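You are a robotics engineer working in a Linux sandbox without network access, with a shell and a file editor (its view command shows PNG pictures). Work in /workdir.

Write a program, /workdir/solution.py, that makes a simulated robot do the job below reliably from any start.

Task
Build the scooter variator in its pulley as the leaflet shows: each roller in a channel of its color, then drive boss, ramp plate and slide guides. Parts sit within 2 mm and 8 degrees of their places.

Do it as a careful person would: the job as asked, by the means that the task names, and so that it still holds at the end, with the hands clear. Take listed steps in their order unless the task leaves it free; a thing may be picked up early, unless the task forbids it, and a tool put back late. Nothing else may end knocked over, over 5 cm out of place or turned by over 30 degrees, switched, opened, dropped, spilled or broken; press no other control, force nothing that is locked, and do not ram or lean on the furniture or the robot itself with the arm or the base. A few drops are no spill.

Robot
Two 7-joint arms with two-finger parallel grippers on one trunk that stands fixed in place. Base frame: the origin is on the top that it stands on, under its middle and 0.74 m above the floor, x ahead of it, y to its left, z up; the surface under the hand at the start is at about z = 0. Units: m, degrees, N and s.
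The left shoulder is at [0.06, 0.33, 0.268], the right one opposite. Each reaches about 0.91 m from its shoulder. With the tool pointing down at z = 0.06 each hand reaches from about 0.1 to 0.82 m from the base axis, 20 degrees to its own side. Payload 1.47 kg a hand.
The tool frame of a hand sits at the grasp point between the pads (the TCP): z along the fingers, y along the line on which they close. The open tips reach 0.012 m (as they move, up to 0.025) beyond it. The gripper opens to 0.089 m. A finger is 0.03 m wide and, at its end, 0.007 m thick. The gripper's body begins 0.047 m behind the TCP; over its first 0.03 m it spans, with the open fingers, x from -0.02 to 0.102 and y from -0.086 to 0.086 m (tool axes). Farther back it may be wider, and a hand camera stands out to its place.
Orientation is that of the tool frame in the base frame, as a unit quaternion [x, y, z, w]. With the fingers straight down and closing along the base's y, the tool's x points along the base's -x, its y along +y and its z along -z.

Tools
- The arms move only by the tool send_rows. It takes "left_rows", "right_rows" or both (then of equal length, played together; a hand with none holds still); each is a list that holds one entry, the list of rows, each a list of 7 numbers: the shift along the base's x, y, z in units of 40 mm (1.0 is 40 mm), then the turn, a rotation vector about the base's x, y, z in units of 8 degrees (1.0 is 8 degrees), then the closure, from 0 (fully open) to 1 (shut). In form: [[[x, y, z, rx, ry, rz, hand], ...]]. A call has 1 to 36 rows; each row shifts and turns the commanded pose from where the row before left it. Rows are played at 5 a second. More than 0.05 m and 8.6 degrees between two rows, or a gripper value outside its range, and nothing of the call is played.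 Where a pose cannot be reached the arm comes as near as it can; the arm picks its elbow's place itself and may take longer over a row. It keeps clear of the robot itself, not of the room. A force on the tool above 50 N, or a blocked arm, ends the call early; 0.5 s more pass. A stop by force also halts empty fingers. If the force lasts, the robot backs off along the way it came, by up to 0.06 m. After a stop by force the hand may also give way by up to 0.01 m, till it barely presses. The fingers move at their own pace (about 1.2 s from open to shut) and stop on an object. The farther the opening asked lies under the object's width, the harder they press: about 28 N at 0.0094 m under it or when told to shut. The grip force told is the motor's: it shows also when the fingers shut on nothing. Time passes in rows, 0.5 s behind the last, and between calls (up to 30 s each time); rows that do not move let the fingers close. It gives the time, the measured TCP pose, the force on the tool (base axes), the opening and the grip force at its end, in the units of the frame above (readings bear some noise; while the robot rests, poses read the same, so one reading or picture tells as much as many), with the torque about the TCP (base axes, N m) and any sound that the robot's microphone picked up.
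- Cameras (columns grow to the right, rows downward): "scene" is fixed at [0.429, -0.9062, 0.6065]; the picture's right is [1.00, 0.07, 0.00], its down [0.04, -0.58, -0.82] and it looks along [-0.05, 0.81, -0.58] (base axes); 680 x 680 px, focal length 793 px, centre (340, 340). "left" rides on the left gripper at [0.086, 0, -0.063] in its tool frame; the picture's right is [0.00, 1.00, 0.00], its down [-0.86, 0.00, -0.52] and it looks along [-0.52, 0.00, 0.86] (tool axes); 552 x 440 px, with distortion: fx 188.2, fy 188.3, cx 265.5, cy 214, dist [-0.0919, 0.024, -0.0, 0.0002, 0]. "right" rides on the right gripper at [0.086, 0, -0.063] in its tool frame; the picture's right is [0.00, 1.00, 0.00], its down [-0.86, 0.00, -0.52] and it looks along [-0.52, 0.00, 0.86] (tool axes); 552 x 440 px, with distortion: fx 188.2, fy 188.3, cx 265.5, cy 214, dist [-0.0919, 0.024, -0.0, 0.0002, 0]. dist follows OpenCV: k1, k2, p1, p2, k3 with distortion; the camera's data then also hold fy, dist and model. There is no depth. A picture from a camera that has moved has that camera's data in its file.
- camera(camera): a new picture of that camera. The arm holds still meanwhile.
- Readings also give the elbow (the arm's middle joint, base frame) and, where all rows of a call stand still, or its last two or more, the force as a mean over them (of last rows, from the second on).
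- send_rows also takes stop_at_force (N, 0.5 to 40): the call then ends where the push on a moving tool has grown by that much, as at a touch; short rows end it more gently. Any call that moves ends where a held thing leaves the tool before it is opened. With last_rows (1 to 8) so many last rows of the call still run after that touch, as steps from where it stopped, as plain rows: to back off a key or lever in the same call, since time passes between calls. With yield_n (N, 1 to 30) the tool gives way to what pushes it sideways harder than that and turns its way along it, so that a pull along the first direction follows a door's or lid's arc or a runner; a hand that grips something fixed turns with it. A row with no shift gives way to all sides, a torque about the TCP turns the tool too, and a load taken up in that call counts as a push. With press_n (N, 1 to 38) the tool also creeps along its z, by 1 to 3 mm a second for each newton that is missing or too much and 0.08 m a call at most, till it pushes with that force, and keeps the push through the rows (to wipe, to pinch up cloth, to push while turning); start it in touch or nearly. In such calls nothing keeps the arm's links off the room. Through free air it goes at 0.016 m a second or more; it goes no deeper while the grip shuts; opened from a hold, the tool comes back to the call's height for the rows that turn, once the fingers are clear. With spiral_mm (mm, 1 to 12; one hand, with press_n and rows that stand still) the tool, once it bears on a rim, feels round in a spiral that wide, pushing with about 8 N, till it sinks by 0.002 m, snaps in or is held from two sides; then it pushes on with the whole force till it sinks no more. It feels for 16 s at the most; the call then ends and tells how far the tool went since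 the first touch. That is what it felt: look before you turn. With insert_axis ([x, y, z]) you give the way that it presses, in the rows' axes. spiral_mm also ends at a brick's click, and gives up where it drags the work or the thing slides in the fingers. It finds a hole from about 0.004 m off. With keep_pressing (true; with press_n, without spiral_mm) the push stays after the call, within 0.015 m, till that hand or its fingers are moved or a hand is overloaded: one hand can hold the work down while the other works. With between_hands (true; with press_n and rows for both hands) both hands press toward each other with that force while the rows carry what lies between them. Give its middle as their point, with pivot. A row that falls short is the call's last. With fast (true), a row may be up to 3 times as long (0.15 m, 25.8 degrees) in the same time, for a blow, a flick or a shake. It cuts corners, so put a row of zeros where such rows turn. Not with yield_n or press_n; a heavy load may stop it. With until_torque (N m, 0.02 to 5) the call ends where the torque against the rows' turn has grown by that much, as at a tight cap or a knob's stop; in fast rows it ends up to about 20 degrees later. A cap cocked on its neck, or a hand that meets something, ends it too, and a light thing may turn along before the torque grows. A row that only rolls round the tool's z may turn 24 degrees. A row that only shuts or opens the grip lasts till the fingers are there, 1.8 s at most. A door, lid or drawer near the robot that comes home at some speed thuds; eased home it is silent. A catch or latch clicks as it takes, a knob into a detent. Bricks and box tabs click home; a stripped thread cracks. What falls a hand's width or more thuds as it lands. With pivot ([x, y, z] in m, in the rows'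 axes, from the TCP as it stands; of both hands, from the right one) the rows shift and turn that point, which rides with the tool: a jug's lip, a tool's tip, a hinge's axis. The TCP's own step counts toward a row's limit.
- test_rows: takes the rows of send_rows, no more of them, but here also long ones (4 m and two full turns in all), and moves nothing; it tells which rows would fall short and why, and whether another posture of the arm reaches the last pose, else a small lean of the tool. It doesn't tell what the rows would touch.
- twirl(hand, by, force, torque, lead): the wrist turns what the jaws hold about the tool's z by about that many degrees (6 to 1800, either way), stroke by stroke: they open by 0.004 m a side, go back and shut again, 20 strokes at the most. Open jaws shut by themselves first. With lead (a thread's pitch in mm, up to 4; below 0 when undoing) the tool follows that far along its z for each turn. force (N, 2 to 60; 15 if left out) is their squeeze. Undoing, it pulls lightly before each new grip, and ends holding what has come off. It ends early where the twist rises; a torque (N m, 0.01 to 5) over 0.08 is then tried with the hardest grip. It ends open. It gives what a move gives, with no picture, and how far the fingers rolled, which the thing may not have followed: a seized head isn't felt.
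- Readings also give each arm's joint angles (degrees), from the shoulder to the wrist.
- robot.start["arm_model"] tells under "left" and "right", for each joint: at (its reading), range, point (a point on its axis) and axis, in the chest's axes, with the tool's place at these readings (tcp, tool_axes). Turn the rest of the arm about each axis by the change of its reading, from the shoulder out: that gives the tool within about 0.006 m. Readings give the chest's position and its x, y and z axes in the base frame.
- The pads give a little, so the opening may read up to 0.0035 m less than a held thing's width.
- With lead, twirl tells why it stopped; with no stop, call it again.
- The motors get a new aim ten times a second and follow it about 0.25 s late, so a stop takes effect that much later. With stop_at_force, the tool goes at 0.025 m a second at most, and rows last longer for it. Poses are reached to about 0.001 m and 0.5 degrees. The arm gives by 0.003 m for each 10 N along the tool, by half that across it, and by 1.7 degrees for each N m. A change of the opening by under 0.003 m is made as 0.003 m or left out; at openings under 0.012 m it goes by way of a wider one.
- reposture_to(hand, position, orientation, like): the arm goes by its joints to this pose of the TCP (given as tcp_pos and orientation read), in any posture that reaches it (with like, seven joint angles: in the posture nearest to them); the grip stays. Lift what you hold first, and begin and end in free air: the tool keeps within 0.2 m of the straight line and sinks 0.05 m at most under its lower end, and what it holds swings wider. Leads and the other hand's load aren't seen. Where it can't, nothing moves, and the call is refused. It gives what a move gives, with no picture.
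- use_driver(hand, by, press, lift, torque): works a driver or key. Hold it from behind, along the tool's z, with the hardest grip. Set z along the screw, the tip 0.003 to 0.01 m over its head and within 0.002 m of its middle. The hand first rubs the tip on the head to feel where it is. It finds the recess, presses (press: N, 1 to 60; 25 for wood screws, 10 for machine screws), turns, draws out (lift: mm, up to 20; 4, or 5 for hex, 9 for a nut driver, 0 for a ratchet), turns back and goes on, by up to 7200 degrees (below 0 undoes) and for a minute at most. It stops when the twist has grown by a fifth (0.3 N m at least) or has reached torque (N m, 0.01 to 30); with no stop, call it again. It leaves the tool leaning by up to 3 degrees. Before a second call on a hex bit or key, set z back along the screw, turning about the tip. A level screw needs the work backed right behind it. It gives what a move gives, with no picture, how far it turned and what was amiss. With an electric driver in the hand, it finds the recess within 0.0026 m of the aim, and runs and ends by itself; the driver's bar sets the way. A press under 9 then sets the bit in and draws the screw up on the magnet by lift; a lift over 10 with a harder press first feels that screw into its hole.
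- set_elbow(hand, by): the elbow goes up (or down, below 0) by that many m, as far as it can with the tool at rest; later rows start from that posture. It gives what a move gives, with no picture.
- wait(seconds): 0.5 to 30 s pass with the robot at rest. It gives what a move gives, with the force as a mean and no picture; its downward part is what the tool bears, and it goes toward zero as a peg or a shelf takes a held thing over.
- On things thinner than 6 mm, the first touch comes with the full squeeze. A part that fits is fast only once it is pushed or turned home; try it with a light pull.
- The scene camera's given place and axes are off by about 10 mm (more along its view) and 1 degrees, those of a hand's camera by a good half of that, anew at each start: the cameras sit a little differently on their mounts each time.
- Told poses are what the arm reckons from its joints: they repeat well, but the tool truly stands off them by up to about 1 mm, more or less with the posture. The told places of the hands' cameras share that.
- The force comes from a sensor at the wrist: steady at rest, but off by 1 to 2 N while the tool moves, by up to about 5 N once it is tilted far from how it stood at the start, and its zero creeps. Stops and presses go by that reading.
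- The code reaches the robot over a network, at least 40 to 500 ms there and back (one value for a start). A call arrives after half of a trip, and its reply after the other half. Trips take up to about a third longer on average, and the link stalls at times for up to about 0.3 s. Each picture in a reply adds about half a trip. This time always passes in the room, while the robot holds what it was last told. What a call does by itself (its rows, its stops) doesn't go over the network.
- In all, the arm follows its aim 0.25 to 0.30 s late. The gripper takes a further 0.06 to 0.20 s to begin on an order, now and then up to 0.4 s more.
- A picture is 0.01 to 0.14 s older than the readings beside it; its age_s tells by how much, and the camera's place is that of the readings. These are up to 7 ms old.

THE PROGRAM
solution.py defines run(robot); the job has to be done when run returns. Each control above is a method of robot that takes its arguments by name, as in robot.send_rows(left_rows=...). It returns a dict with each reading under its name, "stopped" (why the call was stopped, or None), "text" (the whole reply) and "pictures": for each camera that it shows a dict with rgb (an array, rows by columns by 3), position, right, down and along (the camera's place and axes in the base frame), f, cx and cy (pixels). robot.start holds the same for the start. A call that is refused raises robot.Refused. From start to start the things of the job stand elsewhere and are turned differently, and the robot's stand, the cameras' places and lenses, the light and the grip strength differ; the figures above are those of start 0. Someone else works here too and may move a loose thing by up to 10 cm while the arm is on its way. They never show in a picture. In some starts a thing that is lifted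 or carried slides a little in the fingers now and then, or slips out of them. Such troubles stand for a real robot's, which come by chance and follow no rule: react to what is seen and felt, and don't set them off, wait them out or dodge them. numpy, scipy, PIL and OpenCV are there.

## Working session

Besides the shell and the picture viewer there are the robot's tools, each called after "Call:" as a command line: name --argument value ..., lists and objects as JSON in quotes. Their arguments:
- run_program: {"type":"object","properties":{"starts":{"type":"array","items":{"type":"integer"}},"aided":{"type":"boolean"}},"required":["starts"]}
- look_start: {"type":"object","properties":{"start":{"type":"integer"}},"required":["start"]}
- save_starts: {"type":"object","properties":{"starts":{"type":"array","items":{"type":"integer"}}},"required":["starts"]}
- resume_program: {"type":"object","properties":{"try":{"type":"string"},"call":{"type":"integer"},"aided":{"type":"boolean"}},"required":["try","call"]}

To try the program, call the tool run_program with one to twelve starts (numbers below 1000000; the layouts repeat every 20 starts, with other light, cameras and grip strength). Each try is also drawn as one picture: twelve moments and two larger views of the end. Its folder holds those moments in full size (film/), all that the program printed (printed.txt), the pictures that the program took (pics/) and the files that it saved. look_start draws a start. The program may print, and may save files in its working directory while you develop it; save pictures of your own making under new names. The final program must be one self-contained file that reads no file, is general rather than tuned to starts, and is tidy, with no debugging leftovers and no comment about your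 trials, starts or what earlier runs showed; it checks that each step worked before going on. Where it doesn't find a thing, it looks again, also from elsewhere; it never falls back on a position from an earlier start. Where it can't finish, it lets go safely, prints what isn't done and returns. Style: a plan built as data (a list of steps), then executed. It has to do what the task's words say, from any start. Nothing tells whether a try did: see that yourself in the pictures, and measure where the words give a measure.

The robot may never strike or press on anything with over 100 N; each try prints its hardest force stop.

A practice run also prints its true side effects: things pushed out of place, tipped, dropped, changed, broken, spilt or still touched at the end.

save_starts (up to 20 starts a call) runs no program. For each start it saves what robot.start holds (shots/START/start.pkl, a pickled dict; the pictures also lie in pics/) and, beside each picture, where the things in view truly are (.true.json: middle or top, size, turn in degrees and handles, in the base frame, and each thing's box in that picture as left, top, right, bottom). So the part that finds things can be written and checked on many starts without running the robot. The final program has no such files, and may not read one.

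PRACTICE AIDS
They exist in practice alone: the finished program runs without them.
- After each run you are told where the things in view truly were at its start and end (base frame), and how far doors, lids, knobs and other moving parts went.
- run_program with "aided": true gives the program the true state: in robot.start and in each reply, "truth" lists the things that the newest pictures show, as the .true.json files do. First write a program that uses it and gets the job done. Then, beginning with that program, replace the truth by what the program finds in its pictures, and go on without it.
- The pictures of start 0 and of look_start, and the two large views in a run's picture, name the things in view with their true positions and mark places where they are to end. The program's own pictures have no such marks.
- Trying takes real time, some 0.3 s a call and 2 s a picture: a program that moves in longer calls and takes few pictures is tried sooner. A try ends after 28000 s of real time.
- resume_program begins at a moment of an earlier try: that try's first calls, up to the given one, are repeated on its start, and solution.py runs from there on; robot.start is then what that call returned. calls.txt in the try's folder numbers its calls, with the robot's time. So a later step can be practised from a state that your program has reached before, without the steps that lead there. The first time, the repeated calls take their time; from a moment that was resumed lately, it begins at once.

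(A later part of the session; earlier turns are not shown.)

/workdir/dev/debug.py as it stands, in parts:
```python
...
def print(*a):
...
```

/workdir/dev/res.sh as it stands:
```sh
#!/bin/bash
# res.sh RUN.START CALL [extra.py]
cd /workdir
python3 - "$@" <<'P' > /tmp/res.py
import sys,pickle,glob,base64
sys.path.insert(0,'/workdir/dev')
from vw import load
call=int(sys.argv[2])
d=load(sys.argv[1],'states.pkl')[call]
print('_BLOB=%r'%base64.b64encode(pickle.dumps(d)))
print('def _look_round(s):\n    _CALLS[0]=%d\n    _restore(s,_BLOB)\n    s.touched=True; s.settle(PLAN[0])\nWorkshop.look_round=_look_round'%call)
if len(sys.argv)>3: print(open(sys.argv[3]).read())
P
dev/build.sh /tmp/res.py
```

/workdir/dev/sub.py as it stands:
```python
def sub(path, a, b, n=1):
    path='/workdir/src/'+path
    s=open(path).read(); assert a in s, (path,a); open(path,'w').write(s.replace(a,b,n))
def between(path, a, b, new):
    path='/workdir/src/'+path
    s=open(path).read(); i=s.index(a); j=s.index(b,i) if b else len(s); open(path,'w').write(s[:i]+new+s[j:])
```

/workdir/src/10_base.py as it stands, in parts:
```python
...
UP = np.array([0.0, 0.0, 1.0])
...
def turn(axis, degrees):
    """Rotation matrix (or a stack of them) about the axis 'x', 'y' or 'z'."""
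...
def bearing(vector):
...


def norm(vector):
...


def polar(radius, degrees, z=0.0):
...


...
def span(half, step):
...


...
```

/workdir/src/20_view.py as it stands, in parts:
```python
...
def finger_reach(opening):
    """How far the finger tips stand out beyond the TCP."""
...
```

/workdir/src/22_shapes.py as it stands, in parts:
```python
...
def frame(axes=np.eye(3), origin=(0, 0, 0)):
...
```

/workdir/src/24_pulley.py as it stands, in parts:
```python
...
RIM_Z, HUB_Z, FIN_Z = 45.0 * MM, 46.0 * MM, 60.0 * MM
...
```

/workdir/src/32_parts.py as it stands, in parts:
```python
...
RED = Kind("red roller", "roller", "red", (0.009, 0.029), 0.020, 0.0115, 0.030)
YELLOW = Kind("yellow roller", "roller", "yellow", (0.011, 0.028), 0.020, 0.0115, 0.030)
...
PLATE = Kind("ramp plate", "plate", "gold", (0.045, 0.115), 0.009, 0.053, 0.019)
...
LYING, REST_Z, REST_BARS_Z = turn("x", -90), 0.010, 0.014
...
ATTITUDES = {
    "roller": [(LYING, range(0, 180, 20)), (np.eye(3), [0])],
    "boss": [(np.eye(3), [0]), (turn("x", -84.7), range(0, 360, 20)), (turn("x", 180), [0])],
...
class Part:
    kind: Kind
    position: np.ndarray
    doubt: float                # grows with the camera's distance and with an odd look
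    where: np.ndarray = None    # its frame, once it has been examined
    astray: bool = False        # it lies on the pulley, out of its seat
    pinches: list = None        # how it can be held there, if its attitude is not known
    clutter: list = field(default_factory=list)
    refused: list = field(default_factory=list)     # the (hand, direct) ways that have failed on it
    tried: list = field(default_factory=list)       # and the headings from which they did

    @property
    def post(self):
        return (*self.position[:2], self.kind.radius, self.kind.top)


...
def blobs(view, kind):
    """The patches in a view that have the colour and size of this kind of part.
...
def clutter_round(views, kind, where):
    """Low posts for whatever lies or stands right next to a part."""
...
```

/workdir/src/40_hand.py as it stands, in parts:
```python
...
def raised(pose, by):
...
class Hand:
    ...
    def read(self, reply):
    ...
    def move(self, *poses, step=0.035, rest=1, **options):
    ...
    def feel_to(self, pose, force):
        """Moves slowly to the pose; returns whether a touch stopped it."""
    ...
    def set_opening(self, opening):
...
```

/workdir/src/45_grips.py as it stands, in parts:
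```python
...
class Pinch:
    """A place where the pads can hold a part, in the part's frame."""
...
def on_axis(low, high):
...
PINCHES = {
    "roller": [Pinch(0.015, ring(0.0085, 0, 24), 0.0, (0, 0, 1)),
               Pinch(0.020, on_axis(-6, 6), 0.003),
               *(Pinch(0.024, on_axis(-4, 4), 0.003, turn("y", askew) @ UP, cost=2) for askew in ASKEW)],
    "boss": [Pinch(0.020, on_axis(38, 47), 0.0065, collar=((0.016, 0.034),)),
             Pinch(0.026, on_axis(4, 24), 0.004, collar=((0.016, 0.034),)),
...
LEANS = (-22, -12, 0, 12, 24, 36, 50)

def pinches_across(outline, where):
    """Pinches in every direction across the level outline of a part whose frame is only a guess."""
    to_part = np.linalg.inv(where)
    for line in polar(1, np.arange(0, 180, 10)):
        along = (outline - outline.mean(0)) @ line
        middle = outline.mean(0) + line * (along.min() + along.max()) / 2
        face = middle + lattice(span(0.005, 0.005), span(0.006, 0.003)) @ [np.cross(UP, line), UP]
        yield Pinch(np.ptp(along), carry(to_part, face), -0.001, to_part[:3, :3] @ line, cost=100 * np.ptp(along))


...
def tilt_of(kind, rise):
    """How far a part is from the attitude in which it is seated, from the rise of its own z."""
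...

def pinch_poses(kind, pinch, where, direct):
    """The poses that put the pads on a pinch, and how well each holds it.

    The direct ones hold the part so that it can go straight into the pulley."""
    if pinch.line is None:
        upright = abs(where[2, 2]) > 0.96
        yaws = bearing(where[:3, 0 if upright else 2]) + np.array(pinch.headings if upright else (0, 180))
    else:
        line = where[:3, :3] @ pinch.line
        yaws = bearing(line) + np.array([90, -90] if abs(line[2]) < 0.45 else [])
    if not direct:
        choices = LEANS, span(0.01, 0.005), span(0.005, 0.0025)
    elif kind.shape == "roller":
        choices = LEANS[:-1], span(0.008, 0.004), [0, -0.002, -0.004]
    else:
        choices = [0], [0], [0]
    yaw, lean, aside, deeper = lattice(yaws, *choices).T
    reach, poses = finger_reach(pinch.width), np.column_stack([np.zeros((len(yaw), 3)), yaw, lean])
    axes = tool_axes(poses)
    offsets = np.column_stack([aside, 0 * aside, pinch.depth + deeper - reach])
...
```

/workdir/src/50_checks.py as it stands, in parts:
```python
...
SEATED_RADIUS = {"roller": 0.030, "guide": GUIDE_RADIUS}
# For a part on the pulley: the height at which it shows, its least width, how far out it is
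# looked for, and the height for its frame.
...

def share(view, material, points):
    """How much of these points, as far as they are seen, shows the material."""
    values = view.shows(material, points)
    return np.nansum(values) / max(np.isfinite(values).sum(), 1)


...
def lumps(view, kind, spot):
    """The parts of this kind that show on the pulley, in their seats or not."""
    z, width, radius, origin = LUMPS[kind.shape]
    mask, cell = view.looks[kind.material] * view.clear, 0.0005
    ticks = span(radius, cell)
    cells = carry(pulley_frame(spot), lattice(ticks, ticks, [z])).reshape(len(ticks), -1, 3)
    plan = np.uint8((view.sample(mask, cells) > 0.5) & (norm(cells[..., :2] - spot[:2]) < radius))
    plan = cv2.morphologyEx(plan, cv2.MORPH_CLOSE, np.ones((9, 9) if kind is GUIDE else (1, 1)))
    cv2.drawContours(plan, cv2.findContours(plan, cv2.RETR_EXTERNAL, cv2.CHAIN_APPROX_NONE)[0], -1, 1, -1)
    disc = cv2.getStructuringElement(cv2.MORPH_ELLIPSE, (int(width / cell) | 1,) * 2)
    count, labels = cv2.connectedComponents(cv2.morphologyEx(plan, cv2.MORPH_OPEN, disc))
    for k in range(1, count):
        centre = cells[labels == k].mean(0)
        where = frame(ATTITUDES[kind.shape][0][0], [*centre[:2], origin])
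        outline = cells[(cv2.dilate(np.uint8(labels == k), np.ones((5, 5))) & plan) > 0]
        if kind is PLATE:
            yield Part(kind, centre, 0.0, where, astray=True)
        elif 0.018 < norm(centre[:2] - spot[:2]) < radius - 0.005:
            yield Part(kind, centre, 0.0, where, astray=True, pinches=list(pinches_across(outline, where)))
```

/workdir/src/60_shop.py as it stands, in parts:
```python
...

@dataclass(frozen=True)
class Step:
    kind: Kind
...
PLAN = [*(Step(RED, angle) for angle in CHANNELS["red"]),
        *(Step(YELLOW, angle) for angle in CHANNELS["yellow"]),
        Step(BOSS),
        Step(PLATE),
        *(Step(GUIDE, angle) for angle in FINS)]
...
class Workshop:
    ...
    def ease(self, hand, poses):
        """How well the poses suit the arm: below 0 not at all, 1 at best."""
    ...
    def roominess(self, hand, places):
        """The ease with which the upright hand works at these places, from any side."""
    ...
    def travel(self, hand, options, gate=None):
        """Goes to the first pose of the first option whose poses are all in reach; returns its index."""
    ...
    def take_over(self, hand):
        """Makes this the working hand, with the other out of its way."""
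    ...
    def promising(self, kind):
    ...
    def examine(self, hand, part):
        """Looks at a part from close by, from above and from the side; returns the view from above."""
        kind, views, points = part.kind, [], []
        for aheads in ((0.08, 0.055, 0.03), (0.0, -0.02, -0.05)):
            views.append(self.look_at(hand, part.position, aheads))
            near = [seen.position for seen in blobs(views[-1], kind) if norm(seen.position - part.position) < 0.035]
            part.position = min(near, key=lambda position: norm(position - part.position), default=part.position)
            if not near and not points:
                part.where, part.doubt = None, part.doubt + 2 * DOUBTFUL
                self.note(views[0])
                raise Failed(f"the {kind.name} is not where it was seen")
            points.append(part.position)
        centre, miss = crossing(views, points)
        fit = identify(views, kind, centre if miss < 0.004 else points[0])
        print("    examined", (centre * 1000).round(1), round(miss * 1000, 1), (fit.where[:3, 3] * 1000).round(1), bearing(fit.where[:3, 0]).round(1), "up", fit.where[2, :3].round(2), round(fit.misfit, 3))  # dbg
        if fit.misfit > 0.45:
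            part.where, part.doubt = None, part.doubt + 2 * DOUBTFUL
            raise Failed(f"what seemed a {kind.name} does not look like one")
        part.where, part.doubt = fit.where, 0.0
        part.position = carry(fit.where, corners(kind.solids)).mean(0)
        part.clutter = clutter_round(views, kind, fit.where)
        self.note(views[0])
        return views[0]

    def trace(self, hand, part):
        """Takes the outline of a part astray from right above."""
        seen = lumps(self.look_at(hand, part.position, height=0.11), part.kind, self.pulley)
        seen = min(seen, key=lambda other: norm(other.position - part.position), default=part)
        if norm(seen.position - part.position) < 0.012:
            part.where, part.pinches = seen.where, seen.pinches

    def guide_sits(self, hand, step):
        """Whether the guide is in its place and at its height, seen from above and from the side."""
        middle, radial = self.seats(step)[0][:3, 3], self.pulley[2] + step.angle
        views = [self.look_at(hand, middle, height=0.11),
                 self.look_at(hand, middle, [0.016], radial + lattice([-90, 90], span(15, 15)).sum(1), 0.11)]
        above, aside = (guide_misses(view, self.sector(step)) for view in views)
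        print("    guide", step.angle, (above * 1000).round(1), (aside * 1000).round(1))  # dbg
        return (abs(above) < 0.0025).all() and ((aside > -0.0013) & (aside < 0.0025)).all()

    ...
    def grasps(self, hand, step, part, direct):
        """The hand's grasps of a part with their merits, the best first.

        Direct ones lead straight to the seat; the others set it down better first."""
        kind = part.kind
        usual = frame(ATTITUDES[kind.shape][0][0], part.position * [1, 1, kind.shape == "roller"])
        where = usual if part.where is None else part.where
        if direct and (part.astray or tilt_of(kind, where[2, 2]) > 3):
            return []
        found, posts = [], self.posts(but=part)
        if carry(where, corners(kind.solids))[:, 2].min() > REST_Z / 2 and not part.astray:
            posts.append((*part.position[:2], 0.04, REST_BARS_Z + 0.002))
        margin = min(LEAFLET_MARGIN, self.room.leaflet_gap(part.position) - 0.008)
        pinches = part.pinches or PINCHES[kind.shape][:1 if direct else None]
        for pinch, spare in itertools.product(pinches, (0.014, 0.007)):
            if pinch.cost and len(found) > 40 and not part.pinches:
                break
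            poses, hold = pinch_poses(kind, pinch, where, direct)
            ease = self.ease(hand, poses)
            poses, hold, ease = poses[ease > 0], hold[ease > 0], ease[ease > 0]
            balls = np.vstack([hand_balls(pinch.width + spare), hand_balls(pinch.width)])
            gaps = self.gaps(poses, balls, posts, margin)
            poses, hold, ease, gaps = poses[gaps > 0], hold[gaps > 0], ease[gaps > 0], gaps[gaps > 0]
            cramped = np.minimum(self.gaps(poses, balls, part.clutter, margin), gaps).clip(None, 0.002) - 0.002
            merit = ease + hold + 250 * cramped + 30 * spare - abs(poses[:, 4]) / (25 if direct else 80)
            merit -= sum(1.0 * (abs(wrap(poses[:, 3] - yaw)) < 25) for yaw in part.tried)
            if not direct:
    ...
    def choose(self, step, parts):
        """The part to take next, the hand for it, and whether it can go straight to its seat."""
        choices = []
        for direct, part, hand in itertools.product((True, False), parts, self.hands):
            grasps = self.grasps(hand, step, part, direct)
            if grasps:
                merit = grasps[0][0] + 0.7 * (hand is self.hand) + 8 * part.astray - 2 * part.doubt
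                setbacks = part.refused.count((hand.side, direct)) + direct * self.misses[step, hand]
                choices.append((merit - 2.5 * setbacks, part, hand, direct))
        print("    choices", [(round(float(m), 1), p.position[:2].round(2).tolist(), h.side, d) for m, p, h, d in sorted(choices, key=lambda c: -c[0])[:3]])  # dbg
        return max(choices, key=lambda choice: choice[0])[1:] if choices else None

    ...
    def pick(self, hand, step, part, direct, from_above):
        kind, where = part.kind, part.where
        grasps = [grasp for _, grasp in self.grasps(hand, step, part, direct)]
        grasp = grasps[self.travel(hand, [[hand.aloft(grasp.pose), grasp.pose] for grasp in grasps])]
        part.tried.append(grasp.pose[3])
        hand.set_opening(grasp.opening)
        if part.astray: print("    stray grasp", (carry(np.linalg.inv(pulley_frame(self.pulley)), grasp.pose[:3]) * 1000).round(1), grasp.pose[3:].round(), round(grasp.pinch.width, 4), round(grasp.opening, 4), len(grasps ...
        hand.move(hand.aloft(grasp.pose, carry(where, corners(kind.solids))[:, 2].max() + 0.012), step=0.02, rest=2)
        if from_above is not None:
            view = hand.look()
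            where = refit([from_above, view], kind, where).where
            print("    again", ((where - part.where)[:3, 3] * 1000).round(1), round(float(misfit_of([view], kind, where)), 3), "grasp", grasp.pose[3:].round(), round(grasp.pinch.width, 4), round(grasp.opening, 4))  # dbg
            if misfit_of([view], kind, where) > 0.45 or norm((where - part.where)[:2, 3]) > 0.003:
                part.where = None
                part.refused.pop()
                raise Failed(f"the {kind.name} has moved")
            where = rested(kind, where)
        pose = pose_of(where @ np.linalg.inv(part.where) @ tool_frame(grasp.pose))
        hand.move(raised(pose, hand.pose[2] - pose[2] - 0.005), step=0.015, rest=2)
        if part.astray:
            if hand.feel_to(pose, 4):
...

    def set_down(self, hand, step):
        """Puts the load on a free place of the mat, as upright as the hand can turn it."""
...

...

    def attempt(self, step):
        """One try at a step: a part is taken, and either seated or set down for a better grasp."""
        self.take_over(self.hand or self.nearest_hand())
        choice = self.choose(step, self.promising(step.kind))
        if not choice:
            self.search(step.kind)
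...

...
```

```bash
cd /workdir; cat > /tmp/ed.py <<'E'
exec(open('dev/sub.py').read())
sub('32_parts.py','''    pinches: list = None        # how it can be held there, if its attitude is not known
''','')
sub('32_parts.py','''"roller": [(LYING, range(0, 180, 20)), (np.eye(3), [0])],''','''"roller": [(LYING, range(0, 180, 20)), (np.eye(3), [0]), (turn("x", -45), range(0, 360, 20))],''')
between('45_grips.py','def pinches_across','@dataclass\nclass Load','')
sub('45_grips.py','''               Pinch(0.020, on_axis(-6, 6), 0.003),
''','''               Pinch(0.020, on_axis(-6, 6), 0.003),
               Pinch(0.018, on_axis(-6, 6) - [0, 0.0075, 0], 0.003, cost=4),
''')
sub('60_shop.py','''        pinches = part.pinches or PINCHES[kind.shape][:1 if direct else None]
        for pinch, spare in itertools.product(pinches, (0.014, 0.007)):
            if pinch.cost and len(found) > 40 and not part.pinches:
                break
            poses, hold = pinch_poses(kind, pinch, where, direct)
''','''        for pinch, spare in itertools.product(PINCHES[kind.shape][:1 if direct else None], (0.014, 0.007)):
            if pinch.cost and len(found) > 40:
                break
            poses, hold = pinch_poses(kind, pinch, where, direct, part.astray)
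''')
sub('45_grips.py','def pinch_poses(kind, pinch, where, direct):','def pinch_poses(kind, pinch, where, direct, astray):')
sub('45_grips.py','choices = LEANS, span(0.01, 0.005), span(0.005, 0.0025)','choices = LEANS, span(0.01, 0.005), np.arange(-0.009, 0.003, 0.001) if astray else span(0.005, 0.0025)')
sub('60_shop.py','if direct and (part.astray or tilt_of(kind, where[2, 2]) > 3):','if direct and tilt_of(kind, where[2, 2]) > 3:')
between('50_checks.py','        centre = cells[labels == k].mean(0)',None,'''        centre = cells[labels == k].mean(0)
        if kind is PLATE or 0.018 < norm(centre[:2] - spot[:2]) < radius - 0.005:
            yield Part(kind, centre, 0.0, frame(origin=centre - 0.009 * UP) if kind is PLATE else None, astray=True)


''')
sub('50_checks.py','z, width, radius, origin = LUMPS','z, width, radius = LUMPS')
between('50_checks.py','# For a part on the pulley','def share','''# For a part on the pulley: the height at which it shows, its least width, and how far out it is looked for.
LUMPS = {"roller": (0.041, 0.0135, 0.062), "plate": (0.056, 0.04, 0.1), "guide": (0.060, 0.0125, 0.056)}


''')
between('60_shop.py','    def trace(self','    def guide_sits','')
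sub('60_shop.py','''            near = [seen.position for seen in blobs(views[-1], kind) if norm(seen.position - part.position) < 0.035]
''','''            patches = lumps(views[-1], kind, self.pulley) if part.astray else blobs(views[-1], kind)
            near = [seen.position for seen in patches if norm(seen.position - part.position) < 0.035]
''')
sub('60_shop.py','if fit.misfit > 0.45:','if fit.misfit > (0.6 if part.astray else 0.45):')
sub('60_shop.py','part.clutter = clutter_round(views, kind, fit.where)','part.clutter = [] if part.astray else clutter_round(views, kind, fit.where)')
sub('60_shop.py',' + 8 * part.astray - 2',' - 2')
sub('60_shop.py','''        if part.astray:
            if hand.feel_to(pose, 4):
                hand.move(raised(hand.pose, 0.0015))
''','''        if part.astray:
            hand.feel_to(raised(pose, -0.0015), 3)
''')
sub('60_shop.py','''        if part.astray:
            self.touched = True
            if part.pinches:
                self.trace(hand, part)
            self.pick(hand, step, part, False, None)
            return self.set_down(hand, step)
''','')
sub('60_shop.py','''        choice = self.choose(step, self.promising(step.kind))
''','''        strays = [part for part in self.parts if part.astray and part.kind is step.kind]
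        if strays:
            return self.clear_away(step, min(strays, key=lambda part: len(part.refused)))
        choice = self.choose(step, self.promising(step.kind))
''')
sub('60_shop.py','''    def attempt(self, step):''','''    def clear_away(self, step, part):
        """Takes a part that lies astray on the pulley back to the mat, or moves it to where that can be done."""
        self.touched = True
        hand = max(self.hands, key=lambda hand: self.roominess(hand, part.position[None] + 0.03 * UP)[0]
                   + (hand is self.hand) - 0.6 * part.refused.count((hand.side, False)))
        part.refused.append((hand.side, False))
        self.take_over(hand)
        if part.where is None:
            self.examine(hand, part)
        at_hub = part.kind.shape == "roller" and norm(part.position[:2] - self.pulley[:2]) < 0.038
        if at_hub and (20 < tilt_of(part.kind, part.where[2, 2]) < 70 or len(part.refused) % 3 == 0):
            return self.shove(hand, part)
        self.pick(hand, step, part, False, None)
        self.set_down(hand, step)

    def attempt(self, step):''')
sub('60_shop.py','''    def set_down(self''','''    def shove(self, hand, part):
        """Pushes a roller that is wedged beside the hub out along the walls, where the fingers can get round it."""
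        offset = part.position - [*self.pulley[:2], 0]
        heading = self.pulley[2] + 60 * round((bearing(offset) - self.pulley[2]) / 60)
        start, end = (polar(radius, heading, HUB_Z + finger_reach(0.0)) + [*self.pulley[:2], 0] for radius in (0.009, 0.027))
        poses = sorted((np.r_[start, heading + side, 0] for side in (-90, 90)), key=lambda pose: -self.ease(hand, pose))
        pose = poses[self.travel(hand, [[raised(pose, 0.03), pose] for pose in poses])]
        hand.set_opening(0.0)
        hand.feel_to(pose, 3)
        hand.feel_to(np.r_[end[:2], hand.pose[2] + 0.0005, pose[3:]], 8)
        print("    shoved", ((hand.pose[:3] - end) * 1000).round(1), hand.force)  # dbg

    def set_down(self''')
E
python3 /tmp/ed.py; cat > /tmp/x.py <<'E'
PLAN_ALL=PLAN
_ex=execute
def execute(shop, plan):
    global TRIES_PER_STEP
    TRIES_PER_STEP=6
    _ex(shop,[s for s in plan if s.kind in _K])
_K=(RED,YELLOW)
E
dev/res.sh 30.5 135 /tmp/x.py
```

```text
1988 solution.py
```

Call:
resume_program --try "030_start5" --call 135 --aided true

```text
start 5: the program ran to its end; ended at 727 s after 271 calls; force stops 0; side effects: none; picture: runs/037_start5/film.png
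truly, at the start (base frame, m): red roller middle [0.141, -0.056, 0.02], turned -41.0 degrees; yellow roller middle [0.18, -0.091, 0.02], turned -41.0 degrees; red roller middle [0.219, -0.125, 0.02], turned -41.0 degrees; yellow roller middle [0.177, -0.016, 0.02], turned -41.0 degrees; red roller middle [0.216, -0.05, 0.02], turned -41.0 degrees; yellow roller middle [0.254, -0.085, 0.02], turned -41.0 degrees; drive boss middle [0.275, -0.273, 0.025], turned 54.0 degrees; ramp plate middle [0.416, -0.412, 0.01], turned 43.0 degrees; slide guide middle [0.496, -0.246, 0.008], turned -96.0 degrees; slide guide middle [0.247, -0.173, 0.008], turned -42.0 degrees; slide guide middle [0.473, -0.198, 0.008], turned -79.0 degrees; leaflet middle [0.539, -0.024, 0.133], turned -38.0 degrees; variator pulley middle [0.357, -0.209, 0.035], turned -45.0 degrees; roller rest middle [0.198, -0.071, 0.007], turned -41.0 degrees
truly, at the end (base frame, m): red roller middle [0.377, -0.228, 0.036], turned -43.0 degrees; yellow roller middle [0.384, -0.2, 0.036], turned -163.0 degrees; red roller middle [0.363, -0.18, 0.036], turned -103.0 degrees; yellow roller middle [0.335, -0.189, 0.036], turned -43.0 degrees; red roller middle [0.329, -0.216, 0.036], turned -163.0 degrees; yellow roller middle [0.35, -0.236, 0.036], turned -102.0 degrees; drive boss middle [0.275, -0.273, 0.025], turned 54.0 degrees; ramp plate middle [0.416, -0.412, 0.01], turned 43.0 degrees; slide guide middle [0.496, -0.246, 0.008], turned -96.0 degrees; slide guide middle [0.247, -0.173, 0.008], turned -42.0 degrees; slide guide middle [0.473, -0.198, 0.008], turned -79.0 degrees; variator pulley middle [0.357, -0.208, 0.035], turned -43.0 degrees; leaflet middle [0.539, -0.024, 0.133], turned -38.0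 degrees; roller rest middle [0.198, -0.071, 0.007], turned -41.0 degrees
Not done: drive boss, ramp plate, slide guide at 30 degrees, slide guide at 150 degrees, slide guide at 270 degrees
```

```bash
cd /workdir; grep -v "pic \|pulley \[" runs/037_start5/trace.txt | cut -c1-200 | head -50; grep -n "state at\|TEST DROP\|slipped" runs/030_start7/trace.txt | head -5;  grep -n "state at\|TEST DROP\|slipped" runs/030_start8/trace.txt | head -9
```

```text
    roller? [1.   0.86 0.5 ]
    astray yellow roller [17.2 25.5 41. ]
    roller? [1.   0.86 0.5 ]
    astray yellow roller [17.1 25.7 41. ]
yellow roller at 60 degrees
    [state at call 141, cpu 1]
    hypotheses [(0, 0.565), (0, 0.604), (0, 0.544), (2, 0.32), (2, 0.332), (2, 0.452), (2, 0.317), (2, 0.453), (2, 0.447), (2, 0.446), (2, 0.481)]
    tilted 13.1 0.316
    examined [ 333.5 -189.    42.1] 0.2 [ 333.6 -189.7   39.8] 148.2 up [ 0.   -0.71  0.71] 0.317
    shoved [ 1.7 -0.2  2.4] [ 2.2 -3.   4.3]
    astray yellow roller [20.3 31.4 41. ]
    astray yellow roller [20.  31.2 41. ]
yellow roller at 60 degrees
    [state at call 166, cpu 4]
    hypotheses [(0, 0.526), (0, 0.548), (0, 0.567), (2, 0.389), (2, 0.372), (1, 0.481), (2, 0.464), (2, 0.463), (2, 0.466), (2, 0.46), (2, 0.467)]
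    tilted 13.2 0.363
    examined [ 327.5 -184.2   41.9] 0.1 [ 327.7 -184.9   40.6] 162.3 up [ 0.   -0.71  0.71] 0.372
    shoved [ 1.6 -0.6  3.2] [ 2.8 -3.3  4.5]
    astray yellow roller [20.1 31.9 41. ]
    astray yellow roller [20.  31.8 41. ]
yellow roller at 60 degrees
    [state at call 190, cpu 8]
    hypotheses [(0, 0.531), (0, 0.536), (0, 0.53), (2, 0.362), (2, 0.36), (2, 0.435), (2, 0.373), (2, 0.429), (2, 0.442), (2, 0.438), (2, 0.447)]
    tilted 8.9 0.369
    examined [ 327.6 -184.1   39. ] 0.3 [ 327.2 -184.7   40.6] 162.6 up [ 0.   -0.71  0.71] 0.36
    shoved [1.6 0.  3.2] [ 2.8 -2.7  4.5]
    astray yellow roller [20.5 33.1 41. ]
    astray yellow roller [20.4 33.2 41. ]
yellow roller at 180 degrees
    [state at call 214, cpu 11]
  calibrated left [ 0.3571 -0.2091 81.8014 -0.    ] [ 0.0004 -0.0003  0.0017  0.2646 -0.6342 -0.0414] 99.2 5
    hypotheses [(0, 0.512), (0, 0.509), (0, 0.554), (2, 0.278), (2, 0.276), (2, 0.356), (2, 0.287), (2, 0.357), (2, 0.347), (2, 0.374), (2, 0.37)]
    tilted 8.5 0.265
    examined [ 328.1 -183.8   39.7] 1.1 [ 327.5 -184.6   42. ] 148.4 up [ 0.   -0.71  0.71] 0.276
    stray grasp [24.9 30.6 71.6] [-122.    0.] 0.018 0.032 98
    gripped 0.0201 [ 0.8 -0.5 -1.1] [1.5 0.1 2.4]
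    set down [  0.226   0.027   0.035 150.     42.   ] [ 0.3  0.1 -0.1]
yellow roller at 180 degrees
    [state at call 265, cpu 17]
    choices [(4.2, [0.24, 0.02], 'left', True), (4.0, [0.18, -0.02], 'left', True), (4.0, [0.26, -0.09], 'left', True)]
    hypotheses [(0, 0.049), (0, 0.049), (0, 0.048), (1, 0.169), (2, 0.227), (2, 0.227), (2, 0.244), (2, 0.24)]
    tilted 8.7 0.025
    examined [240.9  18.5  10.8] 0.1 [240.   19.2   7.9] 60.5 up [ 0.   -0.99  0.15] 0.025
    choices [(1.0, [0.24, 0.02], 'left', False), (0.3, [0.24, 0.02], 'right', False)]
    again [-0.1 -0.1  0.5] 0.033 grasp [151.   0.] 0.02 0.034
    gripped 0.0201 [ 0.2 -0.3 -0.4] [0.4 0.2 0.5]
    set down [  0.179   0.052   0.032 120.      6.   ] [ 0.1 -0.5  1.5]
yellow roller at 180 degrees
    [state at call 289, cpu 21]
    choices [(4.3, [0.18, 0.05], 'left', True), (4.0, [0.18, -0.02], 'left', True), (4.0, [0.26, -0.09], 'left', True)]
3:    [state at call 0, cpu 1]
22:    [state at call 40, cpu 7]
39:    [state at call 69, cpu 11]
44:    [state at call 72, cpu 13]
57:    [state at call 95, cpu 16]
3:    [state at call 0, cpu 1]
20:    TEST DROP? red roller at 0 degrees [-10.   4.]
29:    [state at call 48, cpu 7]
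53:    [state at call 89, cpu 10]
77:    [state at call 130, cpu 13]
88:    TEST DROP? red roller at 120 degrees [ 8. -6.]
100:    [state at call 161, cpu 15]
110:    [state at call 182, cpu 21]
128:    [state at call 211, cpu 24]
```

```bash
cd /workdir; ls; ls src dev; wc -l src/*; cat dev/build.sh
```

```text
dev
pics
runs
shots
solution.py
src
start0
dev:
build.sh
c1.py
c2.py
c3.py
c4.py
c5.py
cal0.pkl
debug.py
e1.py
e2.py
e3.py
e4.py
e5.py
elb.py
ev.py
evblob.py
explib.py
geo.py
kin.py
ld.py
plan.py
res.sh
sh.py
stray_fit.py
stub.py
sub.py
vw.py
x0.npy
x_drop.py

src:
10_base.py
20_view.py
22_shapes.py
24_pulley.py
30_room.py
32_parts.py
40_hand.py
45_grips.py
50_checks.py
60_shop.py
   86 src/10_base.py
  131 src/20_view.py
  176 src/22_shapes.py
  180 src/24_pulley.py
   77 src/30_room.py
  169 src/32_parts.py
  209 src/40_hand.py
  137 src/45_grips.py
   79 src/50_checks.py
  643 src/60_shop.py
 1887 total
#!/bin/bash
cd /workdir
if [ "$1" = final ]; then cat src/*.py | grep -v '# dbg$' > solution.py; else cat src/*.py dev/debug.py $1 > solution.py; fi
python3 -c "import ast;ast.parse(open('solution.py').read())" && wc -l solution.py
```

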